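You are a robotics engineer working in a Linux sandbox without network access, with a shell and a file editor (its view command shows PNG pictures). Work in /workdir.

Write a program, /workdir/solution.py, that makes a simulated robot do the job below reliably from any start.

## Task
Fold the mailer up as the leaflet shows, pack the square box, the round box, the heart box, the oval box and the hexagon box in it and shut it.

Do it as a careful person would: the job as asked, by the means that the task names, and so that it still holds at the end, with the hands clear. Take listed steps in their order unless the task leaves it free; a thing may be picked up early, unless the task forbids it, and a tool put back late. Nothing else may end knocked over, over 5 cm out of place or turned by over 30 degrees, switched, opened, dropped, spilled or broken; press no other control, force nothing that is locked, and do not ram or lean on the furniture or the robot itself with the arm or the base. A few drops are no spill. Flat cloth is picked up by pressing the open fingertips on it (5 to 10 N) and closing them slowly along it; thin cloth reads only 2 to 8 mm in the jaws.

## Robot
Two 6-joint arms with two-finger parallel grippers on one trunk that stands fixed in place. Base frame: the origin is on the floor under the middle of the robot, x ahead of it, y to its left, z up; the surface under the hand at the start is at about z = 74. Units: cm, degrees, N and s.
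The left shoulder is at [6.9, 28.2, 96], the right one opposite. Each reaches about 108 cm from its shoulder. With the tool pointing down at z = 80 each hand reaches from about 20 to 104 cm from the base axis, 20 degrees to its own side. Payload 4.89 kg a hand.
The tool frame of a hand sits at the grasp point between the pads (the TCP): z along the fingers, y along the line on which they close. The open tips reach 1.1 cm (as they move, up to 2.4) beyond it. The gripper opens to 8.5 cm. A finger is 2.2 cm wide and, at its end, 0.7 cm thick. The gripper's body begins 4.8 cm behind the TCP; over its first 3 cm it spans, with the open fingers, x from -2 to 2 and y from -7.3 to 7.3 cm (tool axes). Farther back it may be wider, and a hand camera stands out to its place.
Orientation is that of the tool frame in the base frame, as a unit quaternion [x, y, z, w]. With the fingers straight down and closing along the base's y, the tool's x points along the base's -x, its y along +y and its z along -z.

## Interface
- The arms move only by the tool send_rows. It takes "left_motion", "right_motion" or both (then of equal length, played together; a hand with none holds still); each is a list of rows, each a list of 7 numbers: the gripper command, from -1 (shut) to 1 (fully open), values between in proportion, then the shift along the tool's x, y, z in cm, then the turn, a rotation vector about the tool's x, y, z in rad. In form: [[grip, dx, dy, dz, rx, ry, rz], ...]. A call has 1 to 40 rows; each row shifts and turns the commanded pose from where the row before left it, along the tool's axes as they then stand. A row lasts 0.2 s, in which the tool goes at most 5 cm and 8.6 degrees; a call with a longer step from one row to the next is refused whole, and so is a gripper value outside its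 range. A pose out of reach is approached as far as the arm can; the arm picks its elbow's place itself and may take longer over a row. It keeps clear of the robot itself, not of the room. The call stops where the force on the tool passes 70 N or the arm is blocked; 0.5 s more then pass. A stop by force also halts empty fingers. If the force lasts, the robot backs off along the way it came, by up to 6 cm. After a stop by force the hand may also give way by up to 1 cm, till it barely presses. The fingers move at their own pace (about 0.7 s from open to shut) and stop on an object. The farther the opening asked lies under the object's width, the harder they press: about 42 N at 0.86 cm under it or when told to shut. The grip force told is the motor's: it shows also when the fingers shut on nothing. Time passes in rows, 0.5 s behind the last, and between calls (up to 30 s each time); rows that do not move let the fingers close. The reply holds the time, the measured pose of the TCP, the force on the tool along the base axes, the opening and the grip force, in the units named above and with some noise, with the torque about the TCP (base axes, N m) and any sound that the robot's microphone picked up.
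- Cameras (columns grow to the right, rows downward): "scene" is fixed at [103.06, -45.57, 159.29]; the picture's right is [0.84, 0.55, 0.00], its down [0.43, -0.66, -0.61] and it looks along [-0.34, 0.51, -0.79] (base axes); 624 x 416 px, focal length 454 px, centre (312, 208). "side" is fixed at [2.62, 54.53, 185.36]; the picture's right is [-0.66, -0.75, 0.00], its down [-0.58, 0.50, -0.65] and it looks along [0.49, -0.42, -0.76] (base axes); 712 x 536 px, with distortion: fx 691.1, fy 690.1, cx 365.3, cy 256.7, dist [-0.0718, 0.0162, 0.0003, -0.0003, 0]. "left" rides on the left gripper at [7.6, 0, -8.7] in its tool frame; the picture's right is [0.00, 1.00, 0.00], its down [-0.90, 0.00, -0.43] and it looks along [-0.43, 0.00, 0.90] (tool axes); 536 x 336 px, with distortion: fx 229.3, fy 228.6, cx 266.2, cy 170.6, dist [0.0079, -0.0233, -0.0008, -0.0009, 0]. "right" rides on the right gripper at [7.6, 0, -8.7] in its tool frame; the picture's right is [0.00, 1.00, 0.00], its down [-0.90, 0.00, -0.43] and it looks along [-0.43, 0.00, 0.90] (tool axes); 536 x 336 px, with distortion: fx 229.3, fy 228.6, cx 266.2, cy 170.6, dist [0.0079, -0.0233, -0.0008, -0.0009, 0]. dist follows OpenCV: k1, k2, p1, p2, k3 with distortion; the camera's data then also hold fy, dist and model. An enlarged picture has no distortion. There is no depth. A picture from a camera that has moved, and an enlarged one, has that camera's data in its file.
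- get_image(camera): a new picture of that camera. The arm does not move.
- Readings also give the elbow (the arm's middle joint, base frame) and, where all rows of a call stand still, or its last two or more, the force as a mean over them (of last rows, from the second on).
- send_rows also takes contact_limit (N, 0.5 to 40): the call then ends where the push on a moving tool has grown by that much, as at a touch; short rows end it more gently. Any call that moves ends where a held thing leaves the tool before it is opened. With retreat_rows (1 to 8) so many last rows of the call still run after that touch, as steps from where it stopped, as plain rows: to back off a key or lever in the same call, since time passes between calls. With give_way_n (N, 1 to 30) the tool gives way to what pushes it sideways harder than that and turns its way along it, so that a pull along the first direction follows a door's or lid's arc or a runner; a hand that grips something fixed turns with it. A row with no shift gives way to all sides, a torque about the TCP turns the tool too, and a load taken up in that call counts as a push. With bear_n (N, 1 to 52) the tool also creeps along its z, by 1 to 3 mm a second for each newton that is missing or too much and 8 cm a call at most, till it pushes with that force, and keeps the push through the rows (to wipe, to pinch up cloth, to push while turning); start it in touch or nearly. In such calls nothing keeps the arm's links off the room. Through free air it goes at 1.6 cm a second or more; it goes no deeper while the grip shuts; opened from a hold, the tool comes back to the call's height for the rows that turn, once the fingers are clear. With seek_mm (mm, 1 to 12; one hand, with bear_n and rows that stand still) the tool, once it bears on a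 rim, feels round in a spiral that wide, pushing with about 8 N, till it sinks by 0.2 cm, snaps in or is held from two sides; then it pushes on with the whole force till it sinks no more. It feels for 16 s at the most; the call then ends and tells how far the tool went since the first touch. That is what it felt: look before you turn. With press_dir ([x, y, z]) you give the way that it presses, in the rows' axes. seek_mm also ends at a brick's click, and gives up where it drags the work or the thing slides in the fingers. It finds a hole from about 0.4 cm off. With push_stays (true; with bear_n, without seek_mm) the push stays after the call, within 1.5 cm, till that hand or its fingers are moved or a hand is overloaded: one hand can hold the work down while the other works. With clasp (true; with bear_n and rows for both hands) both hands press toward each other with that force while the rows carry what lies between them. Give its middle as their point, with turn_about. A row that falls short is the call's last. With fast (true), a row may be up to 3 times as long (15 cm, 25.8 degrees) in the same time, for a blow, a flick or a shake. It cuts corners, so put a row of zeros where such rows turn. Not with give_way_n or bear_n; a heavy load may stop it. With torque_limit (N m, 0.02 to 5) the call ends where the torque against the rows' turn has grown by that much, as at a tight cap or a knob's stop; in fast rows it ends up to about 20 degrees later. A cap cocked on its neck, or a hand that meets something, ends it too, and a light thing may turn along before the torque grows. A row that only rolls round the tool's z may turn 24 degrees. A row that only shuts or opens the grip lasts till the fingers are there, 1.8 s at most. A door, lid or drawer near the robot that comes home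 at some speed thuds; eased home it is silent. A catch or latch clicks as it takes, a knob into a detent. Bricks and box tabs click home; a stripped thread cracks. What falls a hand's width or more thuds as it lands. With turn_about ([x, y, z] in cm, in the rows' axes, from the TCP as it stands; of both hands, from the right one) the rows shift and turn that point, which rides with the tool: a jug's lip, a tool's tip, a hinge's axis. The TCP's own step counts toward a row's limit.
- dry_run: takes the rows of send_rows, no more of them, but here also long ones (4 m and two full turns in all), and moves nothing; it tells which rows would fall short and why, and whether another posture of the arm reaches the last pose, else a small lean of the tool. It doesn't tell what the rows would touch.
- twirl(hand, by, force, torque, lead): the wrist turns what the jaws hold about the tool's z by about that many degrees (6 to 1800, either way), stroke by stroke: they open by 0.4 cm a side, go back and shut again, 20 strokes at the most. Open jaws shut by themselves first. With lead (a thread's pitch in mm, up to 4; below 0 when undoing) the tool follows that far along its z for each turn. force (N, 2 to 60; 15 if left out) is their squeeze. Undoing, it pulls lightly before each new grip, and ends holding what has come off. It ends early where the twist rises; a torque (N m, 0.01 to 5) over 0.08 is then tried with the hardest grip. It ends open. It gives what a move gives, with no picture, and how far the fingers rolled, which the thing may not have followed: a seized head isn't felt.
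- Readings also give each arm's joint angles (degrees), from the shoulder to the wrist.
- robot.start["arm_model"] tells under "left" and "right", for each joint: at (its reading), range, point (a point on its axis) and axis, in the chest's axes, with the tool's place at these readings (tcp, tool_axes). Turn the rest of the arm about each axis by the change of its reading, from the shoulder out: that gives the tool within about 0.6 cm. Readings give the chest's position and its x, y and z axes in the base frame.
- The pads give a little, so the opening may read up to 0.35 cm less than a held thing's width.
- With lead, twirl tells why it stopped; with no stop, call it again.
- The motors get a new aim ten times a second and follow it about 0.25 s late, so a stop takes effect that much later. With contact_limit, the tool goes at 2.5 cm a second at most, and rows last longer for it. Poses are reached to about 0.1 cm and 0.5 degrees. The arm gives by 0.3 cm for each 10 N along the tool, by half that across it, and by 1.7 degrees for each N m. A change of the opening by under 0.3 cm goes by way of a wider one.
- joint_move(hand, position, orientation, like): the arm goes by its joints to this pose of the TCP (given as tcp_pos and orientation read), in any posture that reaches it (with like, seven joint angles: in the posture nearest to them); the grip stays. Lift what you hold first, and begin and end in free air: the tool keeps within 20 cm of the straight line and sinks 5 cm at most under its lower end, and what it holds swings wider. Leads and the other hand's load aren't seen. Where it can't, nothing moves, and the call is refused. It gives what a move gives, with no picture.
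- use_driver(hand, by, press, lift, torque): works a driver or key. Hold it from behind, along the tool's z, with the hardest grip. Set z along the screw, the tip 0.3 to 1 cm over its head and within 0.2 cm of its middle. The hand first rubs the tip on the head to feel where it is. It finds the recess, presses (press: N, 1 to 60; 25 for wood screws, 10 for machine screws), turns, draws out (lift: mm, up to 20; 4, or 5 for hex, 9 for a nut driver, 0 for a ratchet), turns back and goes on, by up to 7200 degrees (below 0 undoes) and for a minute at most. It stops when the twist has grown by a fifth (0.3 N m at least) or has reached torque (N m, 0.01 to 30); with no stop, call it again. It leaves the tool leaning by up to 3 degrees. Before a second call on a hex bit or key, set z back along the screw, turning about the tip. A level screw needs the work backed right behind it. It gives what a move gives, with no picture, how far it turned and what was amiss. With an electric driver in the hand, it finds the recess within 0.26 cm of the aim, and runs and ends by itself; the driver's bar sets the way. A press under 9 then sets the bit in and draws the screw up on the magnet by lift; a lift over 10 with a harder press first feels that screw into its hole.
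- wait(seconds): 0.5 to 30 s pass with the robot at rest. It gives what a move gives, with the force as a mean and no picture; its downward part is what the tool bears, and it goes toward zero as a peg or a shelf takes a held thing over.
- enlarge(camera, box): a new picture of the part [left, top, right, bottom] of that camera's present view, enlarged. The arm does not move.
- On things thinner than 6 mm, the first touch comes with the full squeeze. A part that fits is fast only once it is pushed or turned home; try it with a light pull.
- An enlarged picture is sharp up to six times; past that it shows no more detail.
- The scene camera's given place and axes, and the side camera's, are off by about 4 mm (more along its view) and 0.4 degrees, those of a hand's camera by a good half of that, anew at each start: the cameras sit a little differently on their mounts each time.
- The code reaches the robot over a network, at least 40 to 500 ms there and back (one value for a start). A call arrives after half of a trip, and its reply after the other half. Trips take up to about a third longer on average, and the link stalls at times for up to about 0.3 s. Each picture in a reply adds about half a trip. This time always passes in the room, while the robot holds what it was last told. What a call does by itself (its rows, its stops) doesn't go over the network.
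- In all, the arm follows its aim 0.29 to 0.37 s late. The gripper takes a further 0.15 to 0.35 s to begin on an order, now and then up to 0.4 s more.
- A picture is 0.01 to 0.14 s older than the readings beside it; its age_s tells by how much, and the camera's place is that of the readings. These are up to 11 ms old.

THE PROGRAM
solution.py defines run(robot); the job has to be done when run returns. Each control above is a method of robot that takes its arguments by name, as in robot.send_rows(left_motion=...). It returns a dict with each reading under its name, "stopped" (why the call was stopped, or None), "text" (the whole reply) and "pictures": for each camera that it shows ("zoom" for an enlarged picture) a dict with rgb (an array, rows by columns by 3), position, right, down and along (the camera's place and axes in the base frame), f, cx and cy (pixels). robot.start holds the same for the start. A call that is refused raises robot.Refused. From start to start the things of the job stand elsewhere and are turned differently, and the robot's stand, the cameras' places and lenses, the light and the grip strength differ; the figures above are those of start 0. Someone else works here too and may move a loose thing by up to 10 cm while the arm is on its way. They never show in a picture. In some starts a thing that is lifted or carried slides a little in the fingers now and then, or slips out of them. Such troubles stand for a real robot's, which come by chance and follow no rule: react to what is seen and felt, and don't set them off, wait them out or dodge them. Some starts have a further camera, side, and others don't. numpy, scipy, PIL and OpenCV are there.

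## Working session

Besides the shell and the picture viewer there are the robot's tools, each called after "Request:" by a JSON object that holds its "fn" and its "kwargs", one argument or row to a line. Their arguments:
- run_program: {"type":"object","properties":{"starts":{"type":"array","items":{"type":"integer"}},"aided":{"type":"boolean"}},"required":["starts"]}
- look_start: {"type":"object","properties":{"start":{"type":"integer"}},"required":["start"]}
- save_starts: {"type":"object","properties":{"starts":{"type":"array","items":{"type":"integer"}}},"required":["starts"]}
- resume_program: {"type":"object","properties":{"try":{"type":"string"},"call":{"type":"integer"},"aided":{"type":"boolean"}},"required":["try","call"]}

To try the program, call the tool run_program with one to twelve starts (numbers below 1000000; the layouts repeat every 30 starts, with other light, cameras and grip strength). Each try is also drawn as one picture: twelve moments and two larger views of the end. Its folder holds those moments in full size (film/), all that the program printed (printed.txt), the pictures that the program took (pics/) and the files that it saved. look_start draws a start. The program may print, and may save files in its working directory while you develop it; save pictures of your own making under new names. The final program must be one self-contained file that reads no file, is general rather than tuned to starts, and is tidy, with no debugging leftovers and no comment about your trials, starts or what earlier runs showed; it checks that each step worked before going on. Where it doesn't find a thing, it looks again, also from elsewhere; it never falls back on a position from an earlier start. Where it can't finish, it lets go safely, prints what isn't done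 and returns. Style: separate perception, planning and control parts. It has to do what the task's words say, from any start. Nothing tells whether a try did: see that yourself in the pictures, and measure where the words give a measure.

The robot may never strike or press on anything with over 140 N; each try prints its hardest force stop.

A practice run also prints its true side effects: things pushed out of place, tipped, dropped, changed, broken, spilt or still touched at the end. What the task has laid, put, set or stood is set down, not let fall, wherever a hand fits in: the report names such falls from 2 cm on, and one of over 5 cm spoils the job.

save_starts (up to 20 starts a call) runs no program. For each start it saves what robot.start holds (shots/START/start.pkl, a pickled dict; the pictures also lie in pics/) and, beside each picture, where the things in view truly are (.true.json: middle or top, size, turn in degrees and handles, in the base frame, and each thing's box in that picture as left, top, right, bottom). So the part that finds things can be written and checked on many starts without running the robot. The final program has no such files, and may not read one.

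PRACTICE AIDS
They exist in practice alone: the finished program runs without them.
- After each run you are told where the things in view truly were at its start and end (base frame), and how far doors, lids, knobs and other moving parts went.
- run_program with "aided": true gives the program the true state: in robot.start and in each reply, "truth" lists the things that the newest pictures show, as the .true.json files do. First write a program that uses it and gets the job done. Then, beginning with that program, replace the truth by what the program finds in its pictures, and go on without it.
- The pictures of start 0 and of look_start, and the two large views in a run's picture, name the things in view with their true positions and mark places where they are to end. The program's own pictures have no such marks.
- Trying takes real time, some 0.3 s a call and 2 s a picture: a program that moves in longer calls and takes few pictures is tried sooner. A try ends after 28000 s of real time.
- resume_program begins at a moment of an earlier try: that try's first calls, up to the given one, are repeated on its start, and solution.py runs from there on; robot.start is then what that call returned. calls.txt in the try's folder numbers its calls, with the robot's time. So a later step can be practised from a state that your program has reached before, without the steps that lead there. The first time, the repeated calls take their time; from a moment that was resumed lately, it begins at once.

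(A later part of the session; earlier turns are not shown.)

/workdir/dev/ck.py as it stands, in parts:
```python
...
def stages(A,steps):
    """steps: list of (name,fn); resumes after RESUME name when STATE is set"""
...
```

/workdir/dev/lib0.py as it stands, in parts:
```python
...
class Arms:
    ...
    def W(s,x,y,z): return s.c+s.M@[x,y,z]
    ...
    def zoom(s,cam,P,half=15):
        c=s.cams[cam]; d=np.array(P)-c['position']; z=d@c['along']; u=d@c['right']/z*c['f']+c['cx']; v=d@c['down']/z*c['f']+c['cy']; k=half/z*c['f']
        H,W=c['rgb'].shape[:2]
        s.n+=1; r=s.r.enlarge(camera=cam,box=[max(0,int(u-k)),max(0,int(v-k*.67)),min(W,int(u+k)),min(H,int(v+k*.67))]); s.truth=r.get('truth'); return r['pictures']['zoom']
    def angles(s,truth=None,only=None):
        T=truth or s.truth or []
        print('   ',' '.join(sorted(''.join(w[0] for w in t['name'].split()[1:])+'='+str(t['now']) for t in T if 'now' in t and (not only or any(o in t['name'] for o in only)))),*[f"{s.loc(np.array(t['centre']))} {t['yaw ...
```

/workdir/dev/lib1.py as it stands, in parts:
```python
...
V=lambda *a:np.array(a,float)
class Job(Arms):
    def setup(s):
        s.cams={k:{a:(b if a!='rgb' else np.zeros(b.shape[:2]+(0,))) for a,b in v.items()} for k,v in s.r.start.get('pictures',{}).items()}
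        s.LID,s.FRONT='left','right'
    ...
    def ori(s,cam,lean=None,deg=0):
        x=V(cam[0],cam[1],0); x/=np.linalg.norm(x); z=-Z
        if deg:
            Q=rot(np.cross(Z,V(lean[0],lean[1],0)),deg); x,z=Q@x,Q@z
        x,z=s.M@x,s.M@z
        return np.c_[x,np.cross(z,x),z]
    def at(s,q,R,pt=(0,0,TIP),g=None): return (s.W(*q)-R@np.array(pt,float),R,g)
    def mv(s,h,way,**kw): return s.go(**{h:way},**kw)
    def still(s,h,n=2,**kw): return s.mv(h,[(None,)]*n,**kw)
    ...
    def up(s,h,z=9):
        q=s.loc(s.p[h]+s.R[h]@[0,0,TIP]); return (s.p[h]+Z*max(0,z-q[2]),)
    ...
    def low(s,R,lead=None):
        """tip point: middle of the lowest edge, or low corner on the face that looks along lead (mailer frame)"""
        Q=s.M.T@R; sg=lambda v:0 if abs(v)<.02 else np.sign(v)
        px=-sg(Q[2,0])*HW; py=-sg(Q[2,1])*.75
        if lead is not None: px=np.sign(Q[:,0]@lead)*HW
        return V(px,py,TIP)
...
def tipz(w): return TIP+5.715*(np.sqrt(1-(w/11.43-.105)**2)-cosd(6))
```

View /workdir/pics/m.png

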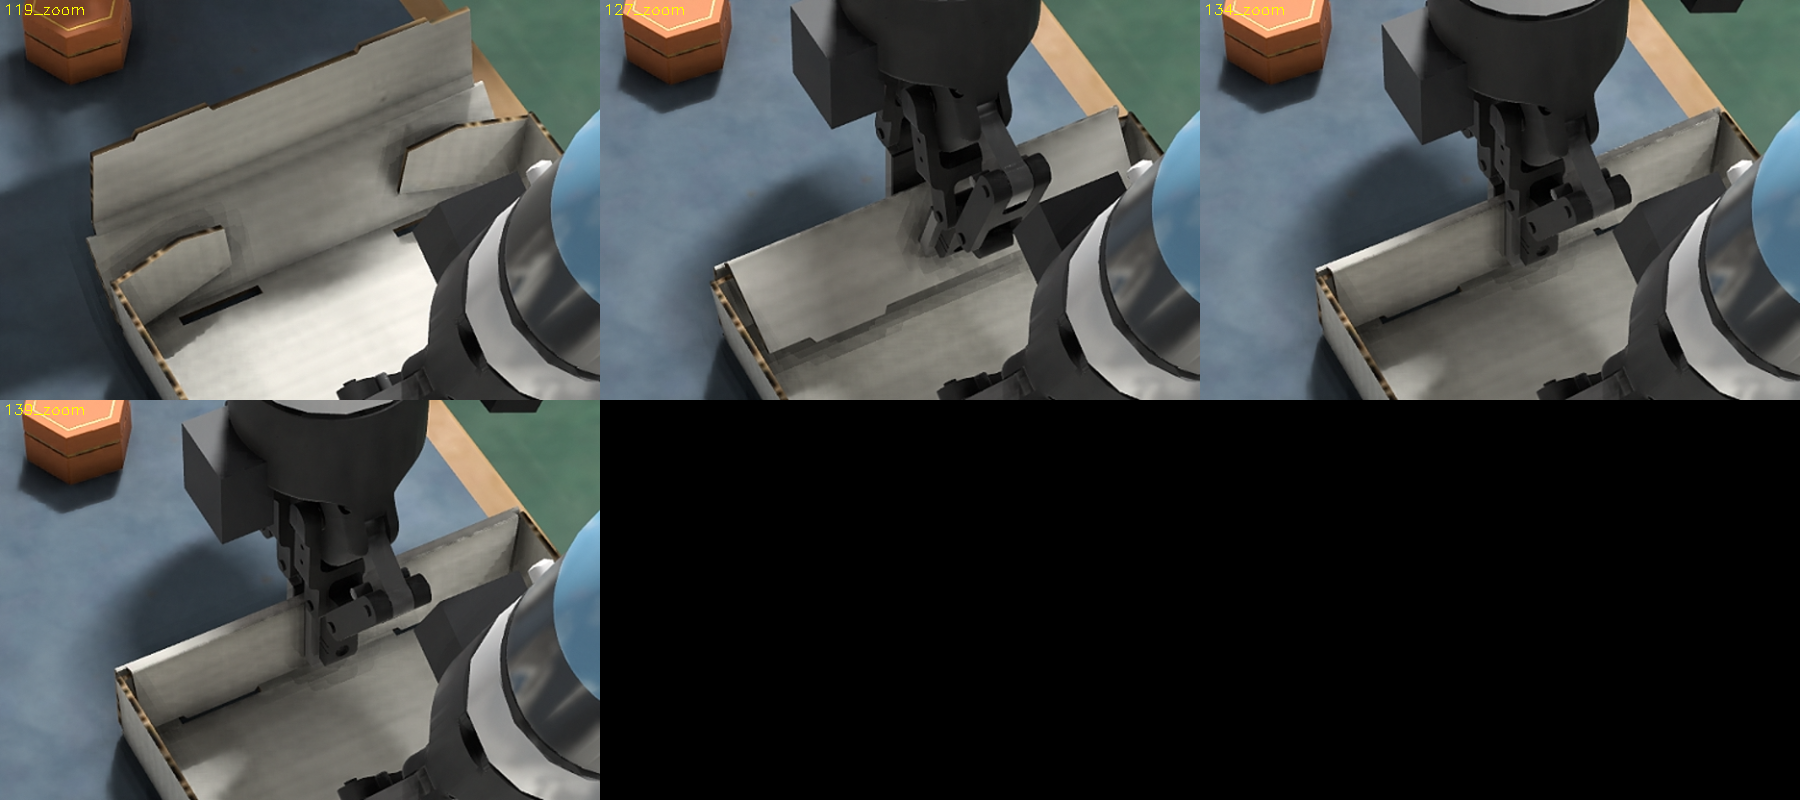

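```bash
cd /workdir; ls; ls dev runs | tail -50; cat dev/lib0.py; cat dev/lib1.py
```

```text
build.py
dev
mont.py
pics
runs
shots
solution.py
start0
tmp1.py
tmp2.py
dev:
camu.py
ck.py
e1.py
e2.py
e3.py
e4.py
e5.py
e6.py
e7.py
e8.py
lib0.py
lib1.py

runs:
002_start0
003_start3
004_start5
005_start5
006_start5
007_start5
008_start5
009_start5
010_start5
011_start5
012_start5
013_start5
014_start5
015_start5
016_start5
017_start5
018_start5
019_start5
020_start5
021_start5
022_start5
023_start5
import time
import numpy as np, cv2
from scipy.spatial.transform import Rotation as Rot
np.set_printoptions(precision=2,suppress=True,linewidth=200)
def rot(axis,deg):
    a=np.array(axis,float); return Rot.from_rotvec(a/np.linalg.norm(a)*np.radians(deg)).as_matrix()
X,Y,Z=np.eye(3)
DOWN=np.diag([-1.,1,-1])
class Arms:
    def __init__(s,robot):
        s.r=robot; s.last=robot.start; s.p={}; s.R={}; s.g={}; s.n=0; s.M=np.eye(3); s.c=np.zeros(3); s.watch=None; s.strict=True; s.truth=None
        for h in('left','right'):
            s.sync(h); s.g[h]=float(np.clip(s.last[h+'_opening']/4.25-1,-1,1))
    def loc(s,p): return s.M.T@(p-s.c)
    def W(s,x,y,z): return s.c+s.M@[x,y,z]
    def meas(s,h): return np.array(s.last[h+'_tcp_pos']),Rot.from_quat(s.last[h+'_orientation']).as_matrix()
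    def sync(s,h): s.p[h],s.R[h]=s.meas(h)
    def F(s,h): return np.array(s.last[h+'_wrist_force'])
    def dense(s,h,way,step,turn):
        out=[]; p,R,g=s.p[h],s.R[h],s.g[h]
        for w in way:
            p1=p if w[0] is None else np.array(w[0],float); R1=R if len(w)<2 or w[1] is None else w[1]; g=g if len(w)<3 or w[2] is None else w[2]
            rv=Rot.from_matrix(R.T@R1).as_rotvec()
            n=max(1,int(np.ceil(max(np.linalg.norm(p1-p)/step,np.degrees(np.linalg.norm(rv))/turn)-1e-6)))
            for i in range(1,n+1): out.append((p+(p1-p)*i/n,R@Rot.from_rotvec(rv*i/n).as_matrix(),g))
            p,R=p1,R1
        return out
    def go(s,left=None,right=None,step=4.,turn=8.,say=True,**kw):
        P={h:s.dense(h,w,step,turn) for h,w in(('left',left),('right',right)) if w}
        n=max(map(len,P.values()))
        for h in P: P[h]+= [P[h][-1]]*(n-len(P[h]))
        for k in range(0,n,40):
            a={}
            for h in P:
                rows=[]
                for p,R,g in P[h][k:k+40]:
                    rows.append([float(g),*map(float,s.R[h].T@(p-s.p[h])),*map(float,Rot.from_matrix(s.R[h].T@R).as_rotvec())])
                    s.p[h],s.R[h],s.g[h]=p,R,g
                a[h+'_motion']=rows
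            t=time.time(); s.last=s.r.send_rows(**a,**kw); s.n+=1
            if say:
                for h in P:
                    p,R=s.meas(h)
                    print(f"[{s.n}] t={s.last['t']:.1f} {h[0]} p={s.loc(p)} err={s.M.T@(p-s.p[h])} re={np.degrees(np.linalg.norm(Rot.from_matrix(R@s.R[h].T).as_rotvec())):.1f} F={s.M.T@s.F(h)} o={s.last[h+'_opening']}", [l[:260] for l in s.last['text'].split('\n') if not l.startswith(('left_','right_','t:','chest','left joints allow','right joints allow'))] or '')
                if s.watch: s.angles(s.last.get('truth'),s.watch)
            msg=[l[:300] for l in s.last['text'].split('\n') if not l.startswith(('left_','right_','t:','chest','left joints allow','right joints allow'))]
            if msg and not say: print(f'[{s.n}]',msg)
            for h in P:
                e=np.linalg.norm(s.meas(h)[0]-s.p[h])
                if e>.55+np.linalg.norm(s.F(h))/16 and not s.last['stopped']:
                    print('SHORT',h,s.loc(s.meas(h)[0]),s.loc(s.p[h]))
                    if s.strict: raise RuntimeError('short')
                    s.sync(h)
            if s.last['stopped']:
                for h in P: s.sync(h)
                break
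        return s.last
    def dry(s,h,way):
        rows=[]; p,R=s.p[h],s.R[h]
        for w in way:
            rows.append([-1.,*map(float,R.T@(w[0]-p)),*map(float,Rot.from_matrix(R.T@w[1]).as_rotvec())]); p,R=w[0],w[1]
        s.n+=1; r=s.r.dry_run(**{h+'_motion':rows}); return r
    def pic(s,cam):
        s.n+=1; r=s.r.get_image(camera=cam); s.truth=r.get('truth'); return r['pictures'][cam]
    def zoom(s,cam,P,half=15):
        c=s.cams[cam]; d=np.array(P)-c['position']; z=d@c['along']; u=d@c['right']/z*c['f']+c['cx']; v=d@c['down']/z*c['f']+c['cy']; k=half/z*c['f']
        H,W=c['rgb'].shape[:2]
        s.n+=1; r=s.r.enlarge(camera=cam,box=[max(0,int(u-k)),max(0,int(v-k*.67)),min(W,int(u+k)),min(H,int(v+k*.67))]); s.truth=r.get('truth'); return r['pictures']['zoom']
    def angles(s,truth=None,only=None):
        T=truth or s.truth or []
        print('   ',' '.join(sorted(''.join(w[0] for w in t['name'].split()[1:])+'='+str(t['now']) for t in T if 'now' in t and (not only or any(o in t['name'] for o in only)))),*[f"{s.loc(np.array(t['centre']))} {t['yaw']} {t['tilt']}" for t in T if t['name']=='mailer'])
TIP=2.39; HW=1.1
sind=lambda a:np.sin(np.radians(a)); cosd=lambda a:np.cos(np.radians(a))
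V=lambda *a:np.array(a,float)
class Job(Arms):
    def setup(s):
        s.cams={k:{a:(b if a!='rgb' else np.zeros(b.shape[:2]+(0,))) for a,b in v.items()} for k,v in s.r.start.get('pictures',{}).items()}
        s.LID,s.FRONT='left','right'
    def locate(s,cam=None):
        if cam: s.pic(cam); T=s.truth
        else: T=s.last['truth']
        T={t['name']:t for t in T}
        m=T['mailer']; s.c=V(*m['centre'][:2],74); yaw=m['yaw']
        for n in('mailer lid','mailer back wall','mailer front wall','mailer wall top'):
            if n in T and abs(T[n]['now'])<60:
                d=np.array(T[n]['centre'][:2])-s.c[:2]
                if np.hypot(*d)>15: yaw=np.degrees(np.arctan2(d[1],d[0]))-90; break
        s.M=rot(Z,yaw); print('located',s.c,yaw)
    def ori(s,cam,lean=None,deg=0):
        x=V(cam[0],cam[1],0); x/=np.linalg.norm(x); z=-Z
        if deg:
            Q=rot(np.cross(Z,V(lean[0],lean[1],0)),deg); x,z=Q@x,Q@z
        x,z=s.M@x,s.M@z
        return np.c_[x,np.cross(z,x),z]
    def at(s,q,R,pt=(0,0,TIP),g=None): return (s.W(*q)-R@np.array(pt,float),R,g)
    def mv(s,h,way,**kw): return s.go(**{h:way},**kw)
    def still(s,h,n=2,**kw): return s.mv(h,[(None,)]*n,**kw)
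    def tip(s,h): p,R=s.meas(h); return s.loc(p+R@[0,0,TIP])
    def up(s,h,z=9):
        q=s.loc(s.p[h]+s.R[h]@[0,0,TIP]); return (s.p[h]+Z*max(0,z-q[2]),)
    def hold(s,h,xy,side,deg=25,z=.3,force=40):
        R=s.ori((0,side),(0,side),deg); pt=(HW,0,TIP)
        s.mv(h,[s.up(h),s.at((*xy,9),R,pt,-1),s.at((*xy,z+1),R,pt)],say=0)
        s.mv(h,[s.at((*xy,z-force/50),R,pt),(None,),(None,)],step=.7,say=0)
        for i in range(4):
            e=s.F(h)-force*Z
            if abs(e[2])<force*.15 and np.hypot(*e[:2])<4: break
            s.mv(h,[(s.p[h]+e/[50,50,33],),(None,),(None,)],say=0)
        print('hold',i,s.M.T@s.F(h),s.tip(h))
    def low(s,R,lead=None):
        """tip point: middle of the lowest edge, or low corner on the face that looks along lead (mailer frame)"""
        Q=s.M.T@R; sg=lambda v:0 if abs(v)<.02 else np.sign(v)
        px=-sg(Q[2,0])*HW; py=-sg(Q[2,1])*.75
        if lead is not None: px=np.sign(Q[:,0]@lead)*HW
        return V(px,py,TIP)
    def lift(s,h,H,n,L,R,top=42,pre=13):
        H,n=V(*H,0),V(*n,0); pt=s.low(R,-n); e=lambda r,z: s.at(H+n*r+Z*z,R,pt); S=[(None,)]*2
        def tip(): p,Q=s.meas(h); q=s.loc(p+Q@pt)-H; return V(q@n,q[2])
        s.mv(h,[s.up(h),e(L+.7,9)[:2]+(-1,),e(L+.7,1)],say=0)
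        r,z=L+.7,-.2
        for k in range(3):
            s.mv(h,[e(r,z)]+S,step=.5,say=0); fz=s.F(h)[2]
            if fz>3.5 or tip()[1]<-.25: break
            z-=(6-fz)/30
        print('   down',k,z,tip(),fz)
        r=L-.3
        for k in range(4):
            s.mv(h,[e(r,z)]+S,step=.4,say=0); f=s.F(h)@s.M@n; fz=s.F(h)[2]
            print('   in',k,V(r,z),tip(),V(f,fz))
            if abs(f-pre-1)<2 and (fz>1.5 or tip()[1]<-.1): break
            r+=np.clip((f-pre-1)/28,-.4,.4); z+=np.clip((fz-4)/30,-.15,.15)*(tip()[1]>-.25)
        a=L-.5
        s.mv(h,[e(r-a+a*cosd(t),z+a*sind(t)) for t in np.linspace(0,top+4,8)[1:]]+S,step=.7); print('   top',tip())
        ok=s.F(h)@s.M@n>3
        s.mv(h,[e(L+.5,a*sind(top)),e(L+.5,.2)],step=1.5)
        return ok
    def fold(s,h,H,n,L,R,deg,hold=4,a0=22):
        H,n=V(*H,0),V(*n,0); pt=s.low(R,-n); e=lambda r,z: s.at(H+n*(r-.2)+Z*z,R,pt)
        P=lambda a,z: e(L*cosd(a)+.15*sind(a),z)
        r=L-.8
        Q=lambda a: e(r*cosd(a)+.15*sind(a),.15+r*sind(a)-.15*cosd(a))
        way=[P(a0,.2),P(35,.27*L),P(45,.44*L),P(55,.58*L),P(70,.68*L)]+[Q(a) for a in np.linspace(90,deg,int((deg-90)/8)+2)]
        s.mv(h,way,step=.6,say=0); s.still(h,2); s.mv(h,[(None,)]*int(hold*5-3))
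        s.mv(h,[Q(a) for a in np.linspace(deg,90,4)]+[e(L*.6,L-.6),e(L*.6+.5,L+2)],step=1.5)
    def ear(s,h,sx,sy,R,deg=140,hold=4):
        H=V(sx*9.65,sy*6.85,0); r=3.7; Q=s.M.T@R
        def e(a,r=r):
            u=V(-sx*sind(a),sy*cosd(a),0); n=V(sx*cosd(a),sy*sind(a),0)
            pt=V(-np.clip(3*n@Q[:,0],-1,1)*HW,-np.clip(3*n@Q[:,1],-1,1)*.85,TIP)
            return s.at(H+u*r+n*.15+Z*1.9,R,pt)
        p=e(0); o=s.M@V(sx*2.2,0,0)
        s.mv(h,[s.up(h),(p[0]+o+Z*7.4,R,-1),(p[0]+o,)],say=0)
        s.mv(h,[e(a) for a in np.linspace(0,deg,15)]+[(None,)]*int(hold*5),step=1)
        s.mv(h,[e(a) for a in np.linspace(deg,65,5)]+[(e(65)[0]+Z*7,)],step=1.5)
    def drag(s,c1,yaw1):
        L,F=s.LID,s.FRONT; c0=s.c.copy(); y0=np.degrees(np.arctan2(s.M[1,0],s.M[0,0]))
        def both(z):
            o={}
            for h,y,sd in((F,-3,-1),(L,19,1)):
                R=s.ori((0,sd),(0,sd),20); o[h]=s.at((0,y,z),R,s.low(R),-1)
            return o
        s.go(**{h:[both(8)[h],both(1)[h]] for h in(L,F)},say=0)
        s.go(**{h:[both(-.15)[h],(None,),(None,)] for h in(L,F)},step=.6)
        W={L:[],F:[]}
        for t in np.linspace(0,1,16)[1:]:
            s.c=c0+(c1-c0)*t; s.M=rot(Z,y0+(yaw1-y0)*t)
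            for h,w in both(-.15).items(): W[h].append(w)
        s.go(**W,step=1.2)
        s.go(**{h:[both(8)[h]] for h in(L,F)})
def tipz(w): return TIP+5.715*(np.sqrt(1-(w/11.43-.105)**2)-cosd(6))
```

```bash
cd /workdir; cat dev/e7.py; cat dev/ck.py; cat build.py; cat dev/camu.py; tail -60 runs/023_start5/printed.txt
```

```text
def s_drag(A):
    A.locate(); L,F=A.LID,A.FRONT
    A.watch=['side','ear']
    A.drag(V(70,-8,74),0)
    A.go(**{F:[A.at((0,-12,20),A.ori((0,-1),(0,-1),20),g=1)]},say=0); A.locate(F)
def s_sides(A):
    L,F=A.LID,A.FRONT
    A.hold(L,(0,5.5),1,force=40)
    for sx in(-1,1):
        A.lift(F,(sx*9.15,2),(sx,0),4.1,A.ori((-1,0),(0,-1),8),pre=13,top=42)
        A.fold(F,(sx*9.15,0),(sx,0),4.1,A.ori((-1,0),(0,-1),30),160,hold=8)
def s_ears(A):
    L,F=A.LID,A.FRONT
    for sx in(-1,1): A.ear(F,sx,-1,A.ori((0,-1),(0,-1),15))
    A.mv(L,[A.up(L),A.at((0,16,12),A.ori((0,1)))],say=0)
    A.hold(F,(0,-3),-1,force=20)
    for sx in(-1,1): A.ear(L,sx,1,A.ori((0,1),(0,1),15))
    A.mv(F,[A.up(F),A.at((0,-14,16),A.ori((0,-1),(0,-1),20),g=1)],say=0); A.pic(F); A.angles()
def s_front(A):
    L,F=A.LID,A.FRONT
    A.locate(F); A.watch=['wall','front ear','side']
    h=F; pt=V(-HW,0,TIP); O=lambda d:A.ori((0,-1),(0,-1),d)
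    A.mv(F,[A.at((0,-18,12),O(0),g=-1)],say=0)
    A.hold(L,(0,-8.3),1,deg=35,force=40)
    A.lift(F,(0,-11.6),(0,-1),4.3,O(2),pre=15,top=48)
    q=lambda r,z,d:A.at((0,-11.6-r,z),O(d),pt)
    A.mv(h,[q(4.2,.15,3),q(3.8,.3,8),q(3.0,.9,20),q(2.0,1.8,25),q(.7,2.9,25)]+[(None,)]*10,step=.5)
    A.mv(h,[q(2.2,2.2,20),q(5,2,0),q(5,9,0)],step=1.5)
    A.hold(L,(0,3.5),1,force=30)
    R=A.ori((-1,0),(0,-1),30)
    for sx in(-1,1):
        q=lambda x,z:A.at((sx*x,-1,z),R,A.low(R,V(-sx,0,0)))
        A.mv(h,[A.up(h),q(11,9),q(11,2.8)],say=0); A.mv(h,[q(9.0,2.8)]+[(None,)]*4,step=.5); A.mv(h,[q(11,2.8),q(11,9)])
    A.mv(h,[A.at((0,-16.6,9),O(0),pt),A.at((0,-16.6,1),O(0),pt)],say=0)
    H,n=V(0,-7.15,0),V(0,-1,0); Ln=8.75; e=lambda r,z,d=0: A.at(H+n*r+Z*z,O(d),pt)
    P=lambda c,r,d:e(r*cosd(c),r*sind(c),d)
    A.mv(h,[e(7.2,1.1,25),P(20,7.0,25)]+[(None,)]*2,step=.5)
    A.mv(h,[P(35,6.9,25)]+[(None,)]*2,step=.5)
    A.mv(h,[P(45,6.9,25),P(60,6.9,25)]+[(None,)]*2,step=.7)
    A.mv(h,[P(75,6.9,25),P(89,7.0,25)]+[(None,)]*2,step=.7)
    arc=lambda a,r=3.1:e(-r*sind(a)+.15*cosd(a),4.25+r*cosd(a)+.15*sind(a),25-a/6)
    A.mv(h,[arc(a) for a in(15,30,45)]+[(None,)]*2,step=.8)
    A.mv(h,[arc(a) for a in(60,70)]+[(None,)]*15,step=.8)
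    A.mv(h,[arc(30),P(75,7.3,25),P(55,9,25),P(50,14,25)],step=1.5)
    A.zoom('scene',A.W(0,-7,3),12); A.angles()
def s_over(A):
    h=A.FRONT
    def O(y,z,t,w):
        R=A.ori((-1,0),(0,-1),t); sg=np.sign((A.M.T@R)[1,1])
        return A.at((0,y,z),R,V(0,-sg*w/2,tipz(w)),w/4.25-1)
    S=[(None,)]*2
    A.mv(h,[O(-16,9,45,3.2),O(-14,4.2,45,3.2)]+S)
    for y,z,t,w in((-10,4.2,45,3.2),(-7.5,3.7,45,3.2),(-7.4,3.4,30,3.2),(-7.35,3,15,3.2),(-7.35,2.3,0,3.2)):
        A.mv(h,[O(y,z,t,w)]+S,step=.6,turn=4)
    A.zoom('scene',A.W(0,-7,3),12)
    A.mv(h,[O(-7.7,2.3,0,3.2)],say=0);A.mv(h,[(None,None,2.5/4.25-1)])
    A.mv(h,[O(-7.35,1.2,0,2.5)]+S,step=.4)
def s_click(A):
    h=A.FRONT;S=[(None,)]*2
    def O(y,z,t,w):
        R=A.ori((-1,0),(0,-1),t); sg=np.sign((A.M.T@R)[1,1])
        return A.at((0,y,z),R,V(0,-sg*w/2,tipz(w)),w/4.25-1)
    A.mv(h,[O(-7.35,1.1,0,1.6)[:2]],say=0); A.mv(h,[(None,None,-1)]); print(A.last[h+'_gripper_force'])
    for k in range(4):
        w=A.last[h+'_opening']
        A.mv(h,[O(-7.35,1.1,0 if k<2 or w<1.05 else 8,w)[:2]+(-1,)]+S+S); print(A.last[h+'_gripper_force'])
        if A.last[h+'_opening']<1.05: break
    A.zoom('scene',A.W(0,-7,3),12)
    for z in(.7,.3,-.1):
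        A.mv(h,[O(-7.35,z,0,A.last[h+'_opening'])[:2]+(-1,)]+S+S,step=.3)
    A.zoom('scene',A.W(0,-7,3),12)
    A.mv(h,[(None,None,2.2/4.25-1)]+S)
    A.mv(h,[A.up(h,12)])
    A.zoom('scene',A.W(0,-7,3),12); A.angles()
def run(robot):
    A=Job(robot); A.setup()
    stages(A,[('drag',s_drag),('sides',s_sides),('ears',s_ears),('front',s_front),('over',s_over),('click',s_click)])
import pickle,base64
def stages(A,steps):
    """steps: list of (name,fn); resumes after RESUME name when STATE is set"""
    i0=0
    if STATE:
        st=pickle.loads(base64.b64decode(STATE)); A.__dict__.update(st)
        i0=[n for n,_ in steps].index(FROM)
    for n,f in steps[i0:]:
        pickle.dump({k:v for k,v in A.__dict__.items() if k not in('r','last','truth')},open(f'ck_{n}.pkl','wb'))
        print(f'==== {n} (resume at call {A.n})'); f(A)
        if n==UNTIL: break
    pickle.dump({k:v for k,v in A.__dict__.items() if k not in('r','last','truth')},open(f'ck_END.pkl','wb')); print('END at call',A.n)
"""build.py exp.py [until] [try ckname [from]]"""
import sys,base64,pickle,glob
exp=sys.argv[1]; until=sys.argv[2] if len(sys.argv)>2 else ''
st='';fr=''
if len(sys.argv)>3:
    d=glob.glob(f'runs/{sys.argv[3]}*')[0]; b=open(f'{d}/ck_{sys.argv[4]}.pkl','rb').read(); st=base64.b64encode(b).decode(); fr=sys.argv[5] if len(sys.argv)>5 else sys.argv[4]
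    print('resume',d[5:],'call',pickle.loads(b)['n'])
src=''.join(open(f).read() for f in('dev/lib0.py','dev/lib1.py','dev/ck.py',exp))
open('solution.py','w').write(src+f'\nSTATE={st!r}\nFROM={fr!r}\nUNTIL={until!r}\n')
import numpy as np, cv2
def project(c,P):
    d=np.asarray(P,float)-np.asarray(c['position']); z=d@np.asarray(c['along']); x=d@np.asarray(c['right'])/z; y=d@np.asarray(c['down'])/z
    k=c.get('dist')
    if k is not None:
        r=x*x+y*y; g=1+k[0]*r+k[1]*r*r+k[4]*r**3
        x,y=x*g+2*k[2]*x*y+k[3]*(r+2*x*x),y*g+k[2]*(r+2*y*y)+2*k[3]*x*y
        x=np.where(r>2.2,1e3,x)
    return np.stack([np.where(z>0,x*c['f']+c['cx'],-1e4),y*c.get('fy',c['f'])+c['cy']],-1)
[88] t=228.4 r p=[ 0.08 -5.94  7.74] err=[ 0.08 -0.03  0.22] re=0.2 F=[-1.2  -0.41  5.4 ] o=0.03 
    bw=0.2 fw=81.5 iw=48.4 lfe=87.9 ls=82.8 rfe=88.0 wt=36.3 [-0.1  0.1  0.1] 0.0 0
[89] t=231.6 r p=[  0.09 -18.21  12.39] err=[ 0.09 -0.05 -0.04] re=0.1 F=[-0.8 -0.8 -0.8] o=0.03 
    bw=0.2 fw=44.4 iw=25.3 ls=82.8 rfe=80.2 rs=83.0 wt=17.8 [-0.1  0.1  0.1] 0.0 0
    bw=0.2 fw=44.4 iw=25.3 lbe=81.6 ls=82.8 rbe=79.5 rfe=80.2 rs=83.0 wt=17.8 [-0.1  0.1  0.1] 0.0 0
==== over (resume at call 90)
[91] t=235.8 r p=[ -0.09 -14.7    6.99] err=[-0.09 -0.18  0.01] re=0.3 F=[ 0.1 -0.4 -0.4] o=3.16 
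    bw=0.2 fw=44.4 iw=25.3 lfe=79.1 ls=82.8 rs=83.0 wt=17.8 [-0.1  0.1  0.1] 0.0 0
[92] t=238.4 r p=[  0.07 -10.77   6.98] err=[ 0.07 -0.25 -0.  ] re=0.2 F=[0.1 0.1 1.8] o=3.16 
    bw=0.2 fw=65.0 iw=31.2 lfe=83.9 ls=81.2 rfe=84.1 wt=23.3 [-0.1  0.1  0.1] 0.0 0
[93] t=240.6 r p=[ 0.02 -8.21  6.51] err=[ 0.02 -0.19  0.03] re=0.2 F=[ 0.81 -2.1   1.1 ] o=3.16 
    bw=0.2 fw=84.8 iw=36.0 lfe=88.4 ls=81.2 rfe=88.5 wt=27.8 [-0.1  0.1  0.1] 0.0 0
[94] t=242.7 r p=[-0.01 -7.41  6.48] err=[-0.01 -0.23  0.26] re=0.5 F=[-1.5  -0.21  6.  ] o=3.24 
    bw=0.2 fw=88.1 iw=44.7 lfe=90.4 ls=81.2 rfe=90.2 wt=34.8 [-0.1  0.1  0.1] 0.0 0
[95] t=244.7 r p=[ 0.03 -6.63  6.07] err=[ 0.03 -0.22  0.4 ] re=0.3 F=[-2.3  -0.21  7.  ] o=3.24 
    bw=0.2 fw=91.3 iw=53.7 lfe=97.0 ls=81.8 rfe=96.9 wt=48.1 [-0.1  0.1  0.1] 0.0 0
[96] t=247.3 r p=[ 0.04 -5.84  5.24] err=[ 0.04 -0.09  0.61] re=0.4 F=[-3.62  2.68 13.3 ] o=3.34 
    bw=0.2 fw=87.8 iw=94.8 lfe=89.2 ls=83.0 rfe=89.2 wt=40.4 [-0.1  0.1  0.1] 0.0 0
[98] ['stopped in row 1 (right hand): the held thing left the tool; the commanded pose is now the measured one']
[99] t=250.0 r p=[ 0.11 -5.94  5.26] err=[0.02 0.03 0.02] re=0.1 F=[-0.7 -0.6  4.5] o=2.47 
    bw=0.1 fw=90.5 iw=95.1 lfe=92.5 ls=84.0 rfe=92.5 wt=40.3 [-0.1  0.1  0.1] 0.0 0
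[100] t=252.2 r p=[ 0.03 -5.98  3.74] err=[0.03 0.12 0.16] re=0.5 F=[1.28 2.81 6.6 ] o=2.47 
    bw=0.1 fw=88.7 iw=106.2 lfe=89.4 ls=85.1 rfe=89.4 wt=46.2 [-0.1  0.1  0.1] 0.0 0
==== click (resume at call 100)
[102] t=254.6 r p=[ 0.03 -6.78  3.52] err=[ 0.03 -0.23  0.  ] re=0.6 F=[-0.77 -4.8   3.4 ] o=0.92 
    bw=0.0 fw=90.8 iw=123.2 lfe=90.0 rfe=90.0 rs=86.9 wt=55.8 [-0.1 -0.   0.1] 0.0 0
42.0
[103] t=256.4 r p=[ 0.03 -6.78  3.51] err=[ 0.03  0.11 -0.01] re=0.4 F=[1.99 2.41 3.8 ] o=0.92 
    bw=0.0 fw=90.7 iw=121.7 lfe=89.9 rfe=89.9 rs=87.1 wt=57.5 [-0.1 -0.   0.1] 0.0 0
41.7
[105] t=258.7 r p=[ 0.03 -6.8   3.5 ] err=[0.03 0.09 0.38] re=0.2 F=[-2.51  1.59 14.7 ] o=0.92 
    bw=-0.0 fw=90.6 iw=120.7 lfe=89.9 rfe=89.9 rs=87.3 wt=58.6 [-0.1 -0.   0.1] 0.0 0
[106] t=260.7 r p=[ 0.04 -6.81  3.49] err=[0.04 0.08 0.77] re=0.2 F=[-2.6   0.39 18.7 ] o=0.92 
    bw=-0.0 fw=90.6 iw=120.0 lfe=89.9 ls=87.4 rfe=89.9 wt=59.4 [-0.1 -0.   0.1] 0.0 0
[107] t=262.7 r p=[ 0.04 -6.81  3.47] err=[0.04 0.08 1.15] re=0.2 F=[-5.3  -0.43 27.5 ] o=0.92 
    bw=-0.0 fw=90.6 iw=119.6 lfe=89.9 ls=87.4 rfe=89.9 wt=59.8 [-0.1 -0.   0.1] 0.0 0
[109] t=265.6 r p=[ 0.05 -6.78  3.54] err=[0.05 0.11 1.22] re=0.3 F=[-0.42  2.7   1.8 ] o=2.19 
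    bw=0.0 fw=89.3 iw=112.9 lfe=89.5 ls=87.5 rfe=89.5 wt=53.2 [-0.1 -0.   0.1] 0.0 0
SHORT right [ 0.05 -6.78  3.54] [-0.   -6.89  2.32]
Traceback (most recent call last):
  File "solution.py", line 259, in run
    stages(A,[('drag',s_drag),('sides',s_sides),('ears',s_ears),('front',s_front),('over',s_over),('click',s_click)])
    ~~~~~~^^^^^^^^^^^^^^^^^^^^^^^^^^^^^^^^^^^^^^^^^^^^^^^^^^^^^^^^^^^^^^^^^^^^^^^^^^^^^^^^^^^^^^^^^^^^^^^^^^^^^^^^^^^
  File "solution.py", line 180, in stages
    print(f'==== {n} (resume at call {A.n})'); f(A)
                                               ~^^^
  File "solution.py", line 254, in s_click
    A.mv(h,[(None,None,2.2/4.25-1)]+S)
    ~~~~^^^^^^^^^^^^^^^^^^^^^^^^^^^^^^
  File "solution.py", line 96, in mv
    def mv(s,h,way,**kw): return s.go(**{h:way},**kw)
                                 ~~~~^^^^^^^^^^^^^^^^
  File "solution.py", line 52, in go
    if s.strict: raise RuntimeError('short')
                 ^^^^^^^^^^^^^^^^^^^^^^^^^^^
RuntimeError: short
```

```bash
cd /workdir; python3 - <<'E'
s=open('dev/e7.py').read()
i=s.index('def s_over'); 
new='''PX=4.0
def s_over(A):
    h=A.FRONT
    def O(y,z,t,w):
        R=A.ori((1,0),(0,-1),t); sg=np.sign((A.M.T@R)[1,1])
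        return A.at((PX,y,z),R,V(0,-sg*w/2,tipz(w)),w/4.25-1)
    S=[(None,)]*2
    A.mv(h,[O(-16,9,45,3.2),O(-14,4.2,45,3.2)]+S)
    for y,z,t,w in((-10,4.2,45,3.2),(-7.5,3.7,45,3.2),(-7.4,3.4,30,3.2),(-7.35,3,15,3.2),(-7.35,2.3,0,3.2)):
        A.mv(h,[O(y,z,t,w)]+S,step=.6,turn=4)
    A.mv(h,[O(-7.7,2.3,0,3.2)],say=0);A.mv(h,[(None,None,2.5/4.25-1)])
    A.mv(h,[O(-7.35,1.2,0,2.5)]+S,step=.4)
    A.mv(h,[O(-7.35,1.1,0,1.6)[:2]],say=0); A.mv(h,[(None,None,-1)]); print(A.last[h+'_gripper_force'])
    A.mv(h,[O(-7.35,1.1,0,.95)[:2]+(-1,)]+S)
def s_click(A):
    h,L=A.FRONT,A.LID;S=[(None,)]*2
    R=A.ori((-1,0),(-1,1),25); q=lambda z:A.at((-5,-6.7,z),R,A.low(R))
    A.mv(L,[A.up(L,9),q(9),q(5.5)])
    A.zoom('scene',A.W(0,-7,3),12)
    for z in(4.6,4.3,4.0,3.7):
        A.mv(L,[q(z)]+S,step=.3)
    A.mv(h,[(None,None,.7/4.25-1)]+S); print(A.last[h+'_gripper_force'])
    A.still(L)
    A.mv(h,[(None,None,1.05/4.25-1)]+S); print(A.last[h+'_gripper_force'])
    A.still(L)
    A.zoom('scene',A.W(0,-7,3),12)
    A.mv(h,[(None,None,2.2/4.25-1)]+S)
    A.mv(h,[A.up(h,12)]);A.mv(L,[A.up(L,12)])
    A.zoom('scene',A.W(0,-7,3),12); A.angles()
def run(robot):
    A=Job(robot); A.setup()
    stages(A,[('drag',s_drag),('sides',s_sides),('ears',s_ears),('front',s_front),('over',s_over),('click',s_click)])
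'''
open('dev/e7.py','w').write(s[:i]+new)
E
python3 build.py dev/e7.py - 023 over
```

```text
resume 023_start5 call 90
```

Request:
{"fn": "resume_program", "kwargs": {
  "try": "023_start5",
  "call": 90,
  "aided": true
}}

```text
start 5: the program crashed; ended at 234 s after 1 calls; force stops 0; side effects: mailer is still touched; picture: runs/024_start5/film.png
truly, at the start (base frame, cm): mailer middle [73.7, -2.5, 74.1], turned 0.0 degrees; square box middle [66.2, -36.5, 75.5], turned -59.0 degrees; mailer inside top [73.7, -2.3, 74.3], turned 0.0 degrees; round box middle [92.2, 17.1, 75.5], turned 73.0 degrees; heart box middle [89.2, -29.6, 75.3], turned 21.0 degrees; oval box middle [83.8, 35.6, 75.4], turned -90.0 degrees; hexagon box middle [74.8, -29.4, 75.5], turned 115.0 degrees; mailer left lid wing middle [63.5, 15.7, 74.1], turned to 0.0 degrees (shut 90.0, open 0.0); mailer lid flap middle [73.7, 23.7, 74.1], turned to 0.0 degrees (shut 90.0, open 0.0); mailer lid middle [73.7, 15.5, 74.1], turned to 0.0 degrees (shut 90.0, open 0.0); mailer left back ear middle [62.5, 6.7, 74.1], turned to 0.0 degrees (shut 90.0, open 0.0); mailer inner wall middle [73.7, -16.4, 74.1], turned to 0.0 degrees (shut 90.0, open 0.0); mailer wall top middle [73.7, -14.1, 74.1], turned to -0.0 degrees (shut 90.0, open 0.0); mailer back wall middle [73.7, 6.8, 74.1], turned to -0.0 degrees (shut 90.0, open 0.0); mailer front wall middle [73.7, -11.7, 74.1], turned to -0.0 degrees (shut 90.0, open 0.0); mailer left front ear middle [62.5, -11.8, 74.1], turned to -0.0 degrees (shut 90.0, open 0.0)
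truly, at the end (base frame, cm): mailer middle [70.9, -6.7, 74.1], turned 0.0 degrees; square box middle [66.2, -36.5, 75.5], turned -59.0 degrees; mailer inside top [70.9, -6.5, 74.3], turned 0.0 degrees; round box middle [92.2, 17.1, 75.5], turned 73.0 degrees; heart box middle [89.2, -29.6, 75.3], turned 21.0 degrees; oval box middle [83.8, 35.6, 75.4], turned -90.0 degrees; hexagon box middle [74.8, -29.4, 75.5], turned 115.0 degrees; mailer back wall middle [71.0, 2.5, 74.1], turned to 0.2 degrees (shut 90.0, open 0.0); mailer left back ear middle [63.9, 0.5, 76.4], turned to 81.6 degrees (shut 90.0, open 0.0); mailer right back ear middle [78.1, 0.5, 76.4], turned to 79.5 degrees (shut 90.0, open 0.0); mailer inner wall middle [70.9, -17.2, 79.6], turned to 23.2 degrees (shut 90.0, open 0.0); mailer left side middle [61.5, -6.7, 76.2], turned to 82.8 degrees (shut 90.0, open 0.0); mailer right side middle [80.4, -6.8, 76.2], turned to 83.0 degrees (shut 90.0, open 0.0); mailer wall top middle [70.9, -17.0, 77.3], turned to 19.9 degrees (shut 90.0, open 0.0); mailer front wall middle [70.9, -15.4, 75.6], turned to 44.1 degrees (shut 90.0, open 0.0); mailer left front ear middle [64.0, -14.0, 76.5], turned to 79.1 degrees (shut 90.0, open 0.0)
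truly, parts that move: mailer left lid wing turns from 90 (shut) to 0 (open) degrees: 0 at the start, 0 to 0 on the way, 0 at the end; mailer lid flap turns from 90 (shut) to 0 (open) degrees: 0 at the start, 0 to 0 on the way, 0 at the end; mailer lid turns from 90 (shut) to 0 (open) degrees: 0 at the start, 0 to 0 on the way, -0 at the end; mailer left back ear turns from 90 (shut) to 0 (open) degrees: 0 at the start, 0 to 81.7 on the way, 81.6 at the end; mailer inner wall turns from 90 (shut) to 0 (open) degrees: 0 at the start, -0.2 to 44.5 on the way, 23.2 at the end; mailer wall top turns from 90 (shut) to 0 (open) degrees: -0 at the start, -0 to 40.3 on the way, 19.9 at the end; mailer back wall turns from 90 (shut) to 0 (open) degrees: -0 at the start, -0.2 to 0.2 on the way, 0.2 at the end; mailer front wall turns from 90 (shut) to 0 (open) degrees: -0 at the start, -0.1 to 81 on the way, 44.1 at the end
==== over (resume at call 90)
[91] t=234.1 r p=[  3.44 -16.71  11.86] err=[-0.56 -2.19  4.88] re=15.4 F=[-0.5 -0.4  0.5] o=3.21 ['right hand out of reach, approached as far as the arm can: row 11 (row 11: joint 6 at its end (1 is at the shoulder); short by 0.3 cm and 8.0 degrees)']
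    bw=0.2 fw=44.1 iw=23.2 lfe=79.1 ls=82.8 rs=83.0 wt=19.9 [-0.1  0.1  0.1] 0.0 0
SHORT right [  3.44 -16.71  11.86] [  4.   -14.52   6.98]
Traceback (most recent call last):
  File "solution.py", line 259, in run
    stages(A,[('drag',s_drag),('sides',s_sides),('ears',s_ears),('front',s_front),('over',s_over),('click',s_click)])
    ~~~~~~^^^^^^^^^^^^^^^^^^^^^^^^^^^^^^^^^^^^^^^^^^^^^^^^^^^^^^^^^^^^^^^^^^^^^^^^^^^^^^^^^^^^^^^^^^^^^^^^^^^^^^^^^^^
  File "solution.py", line 180, in stages
    print(f'==== {n} (resume at call {A.n})'); f(A)
                                               ~^^^
  File "solution.py", line 235, in s_over
    A.mv(h,[O(-16,9,45,3.2),O(-14,4.2,45,3.2)]+S)
    ~~~~^^^^^^^^^^^^^^^^^^^^^^^^^^^^^^^^^^^^^^^^^
  File "solution.py", line 96, in mv
    def mv(s,h,way,**kw): return s.go(**{h:way},**kw)
                                 ~~~~^^^^^^^^^^^^^^^^
  File "solution.py", line 52, in go
    if s.strict: raise RuntimeError('short')
                 ^^^^^^^^^^^^^^^^^^^^^^^^^^^
RuntimeError: short
```

```bash
cd /workdir; sed -i 's/^PX=4.0/PX=-4.5/; s/R=A.ori((1,0),(0,-1),t); sg/R=A.ori((-1,0),(0,-1),t); sg/; s/R=A.ori((-1,0),(-1,1),25); q=lambda z:A.at((-5,-6.7,z),R,A.low(R))/R=A.ori((0,1),(0,1),35); q=lambda z:A.at((6,-6.65,z),R,A.low(R))/' dev/e7.py; python3 build.py dev/e7.py - 023 over
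```

```text
resume 023_start5 call 90
```

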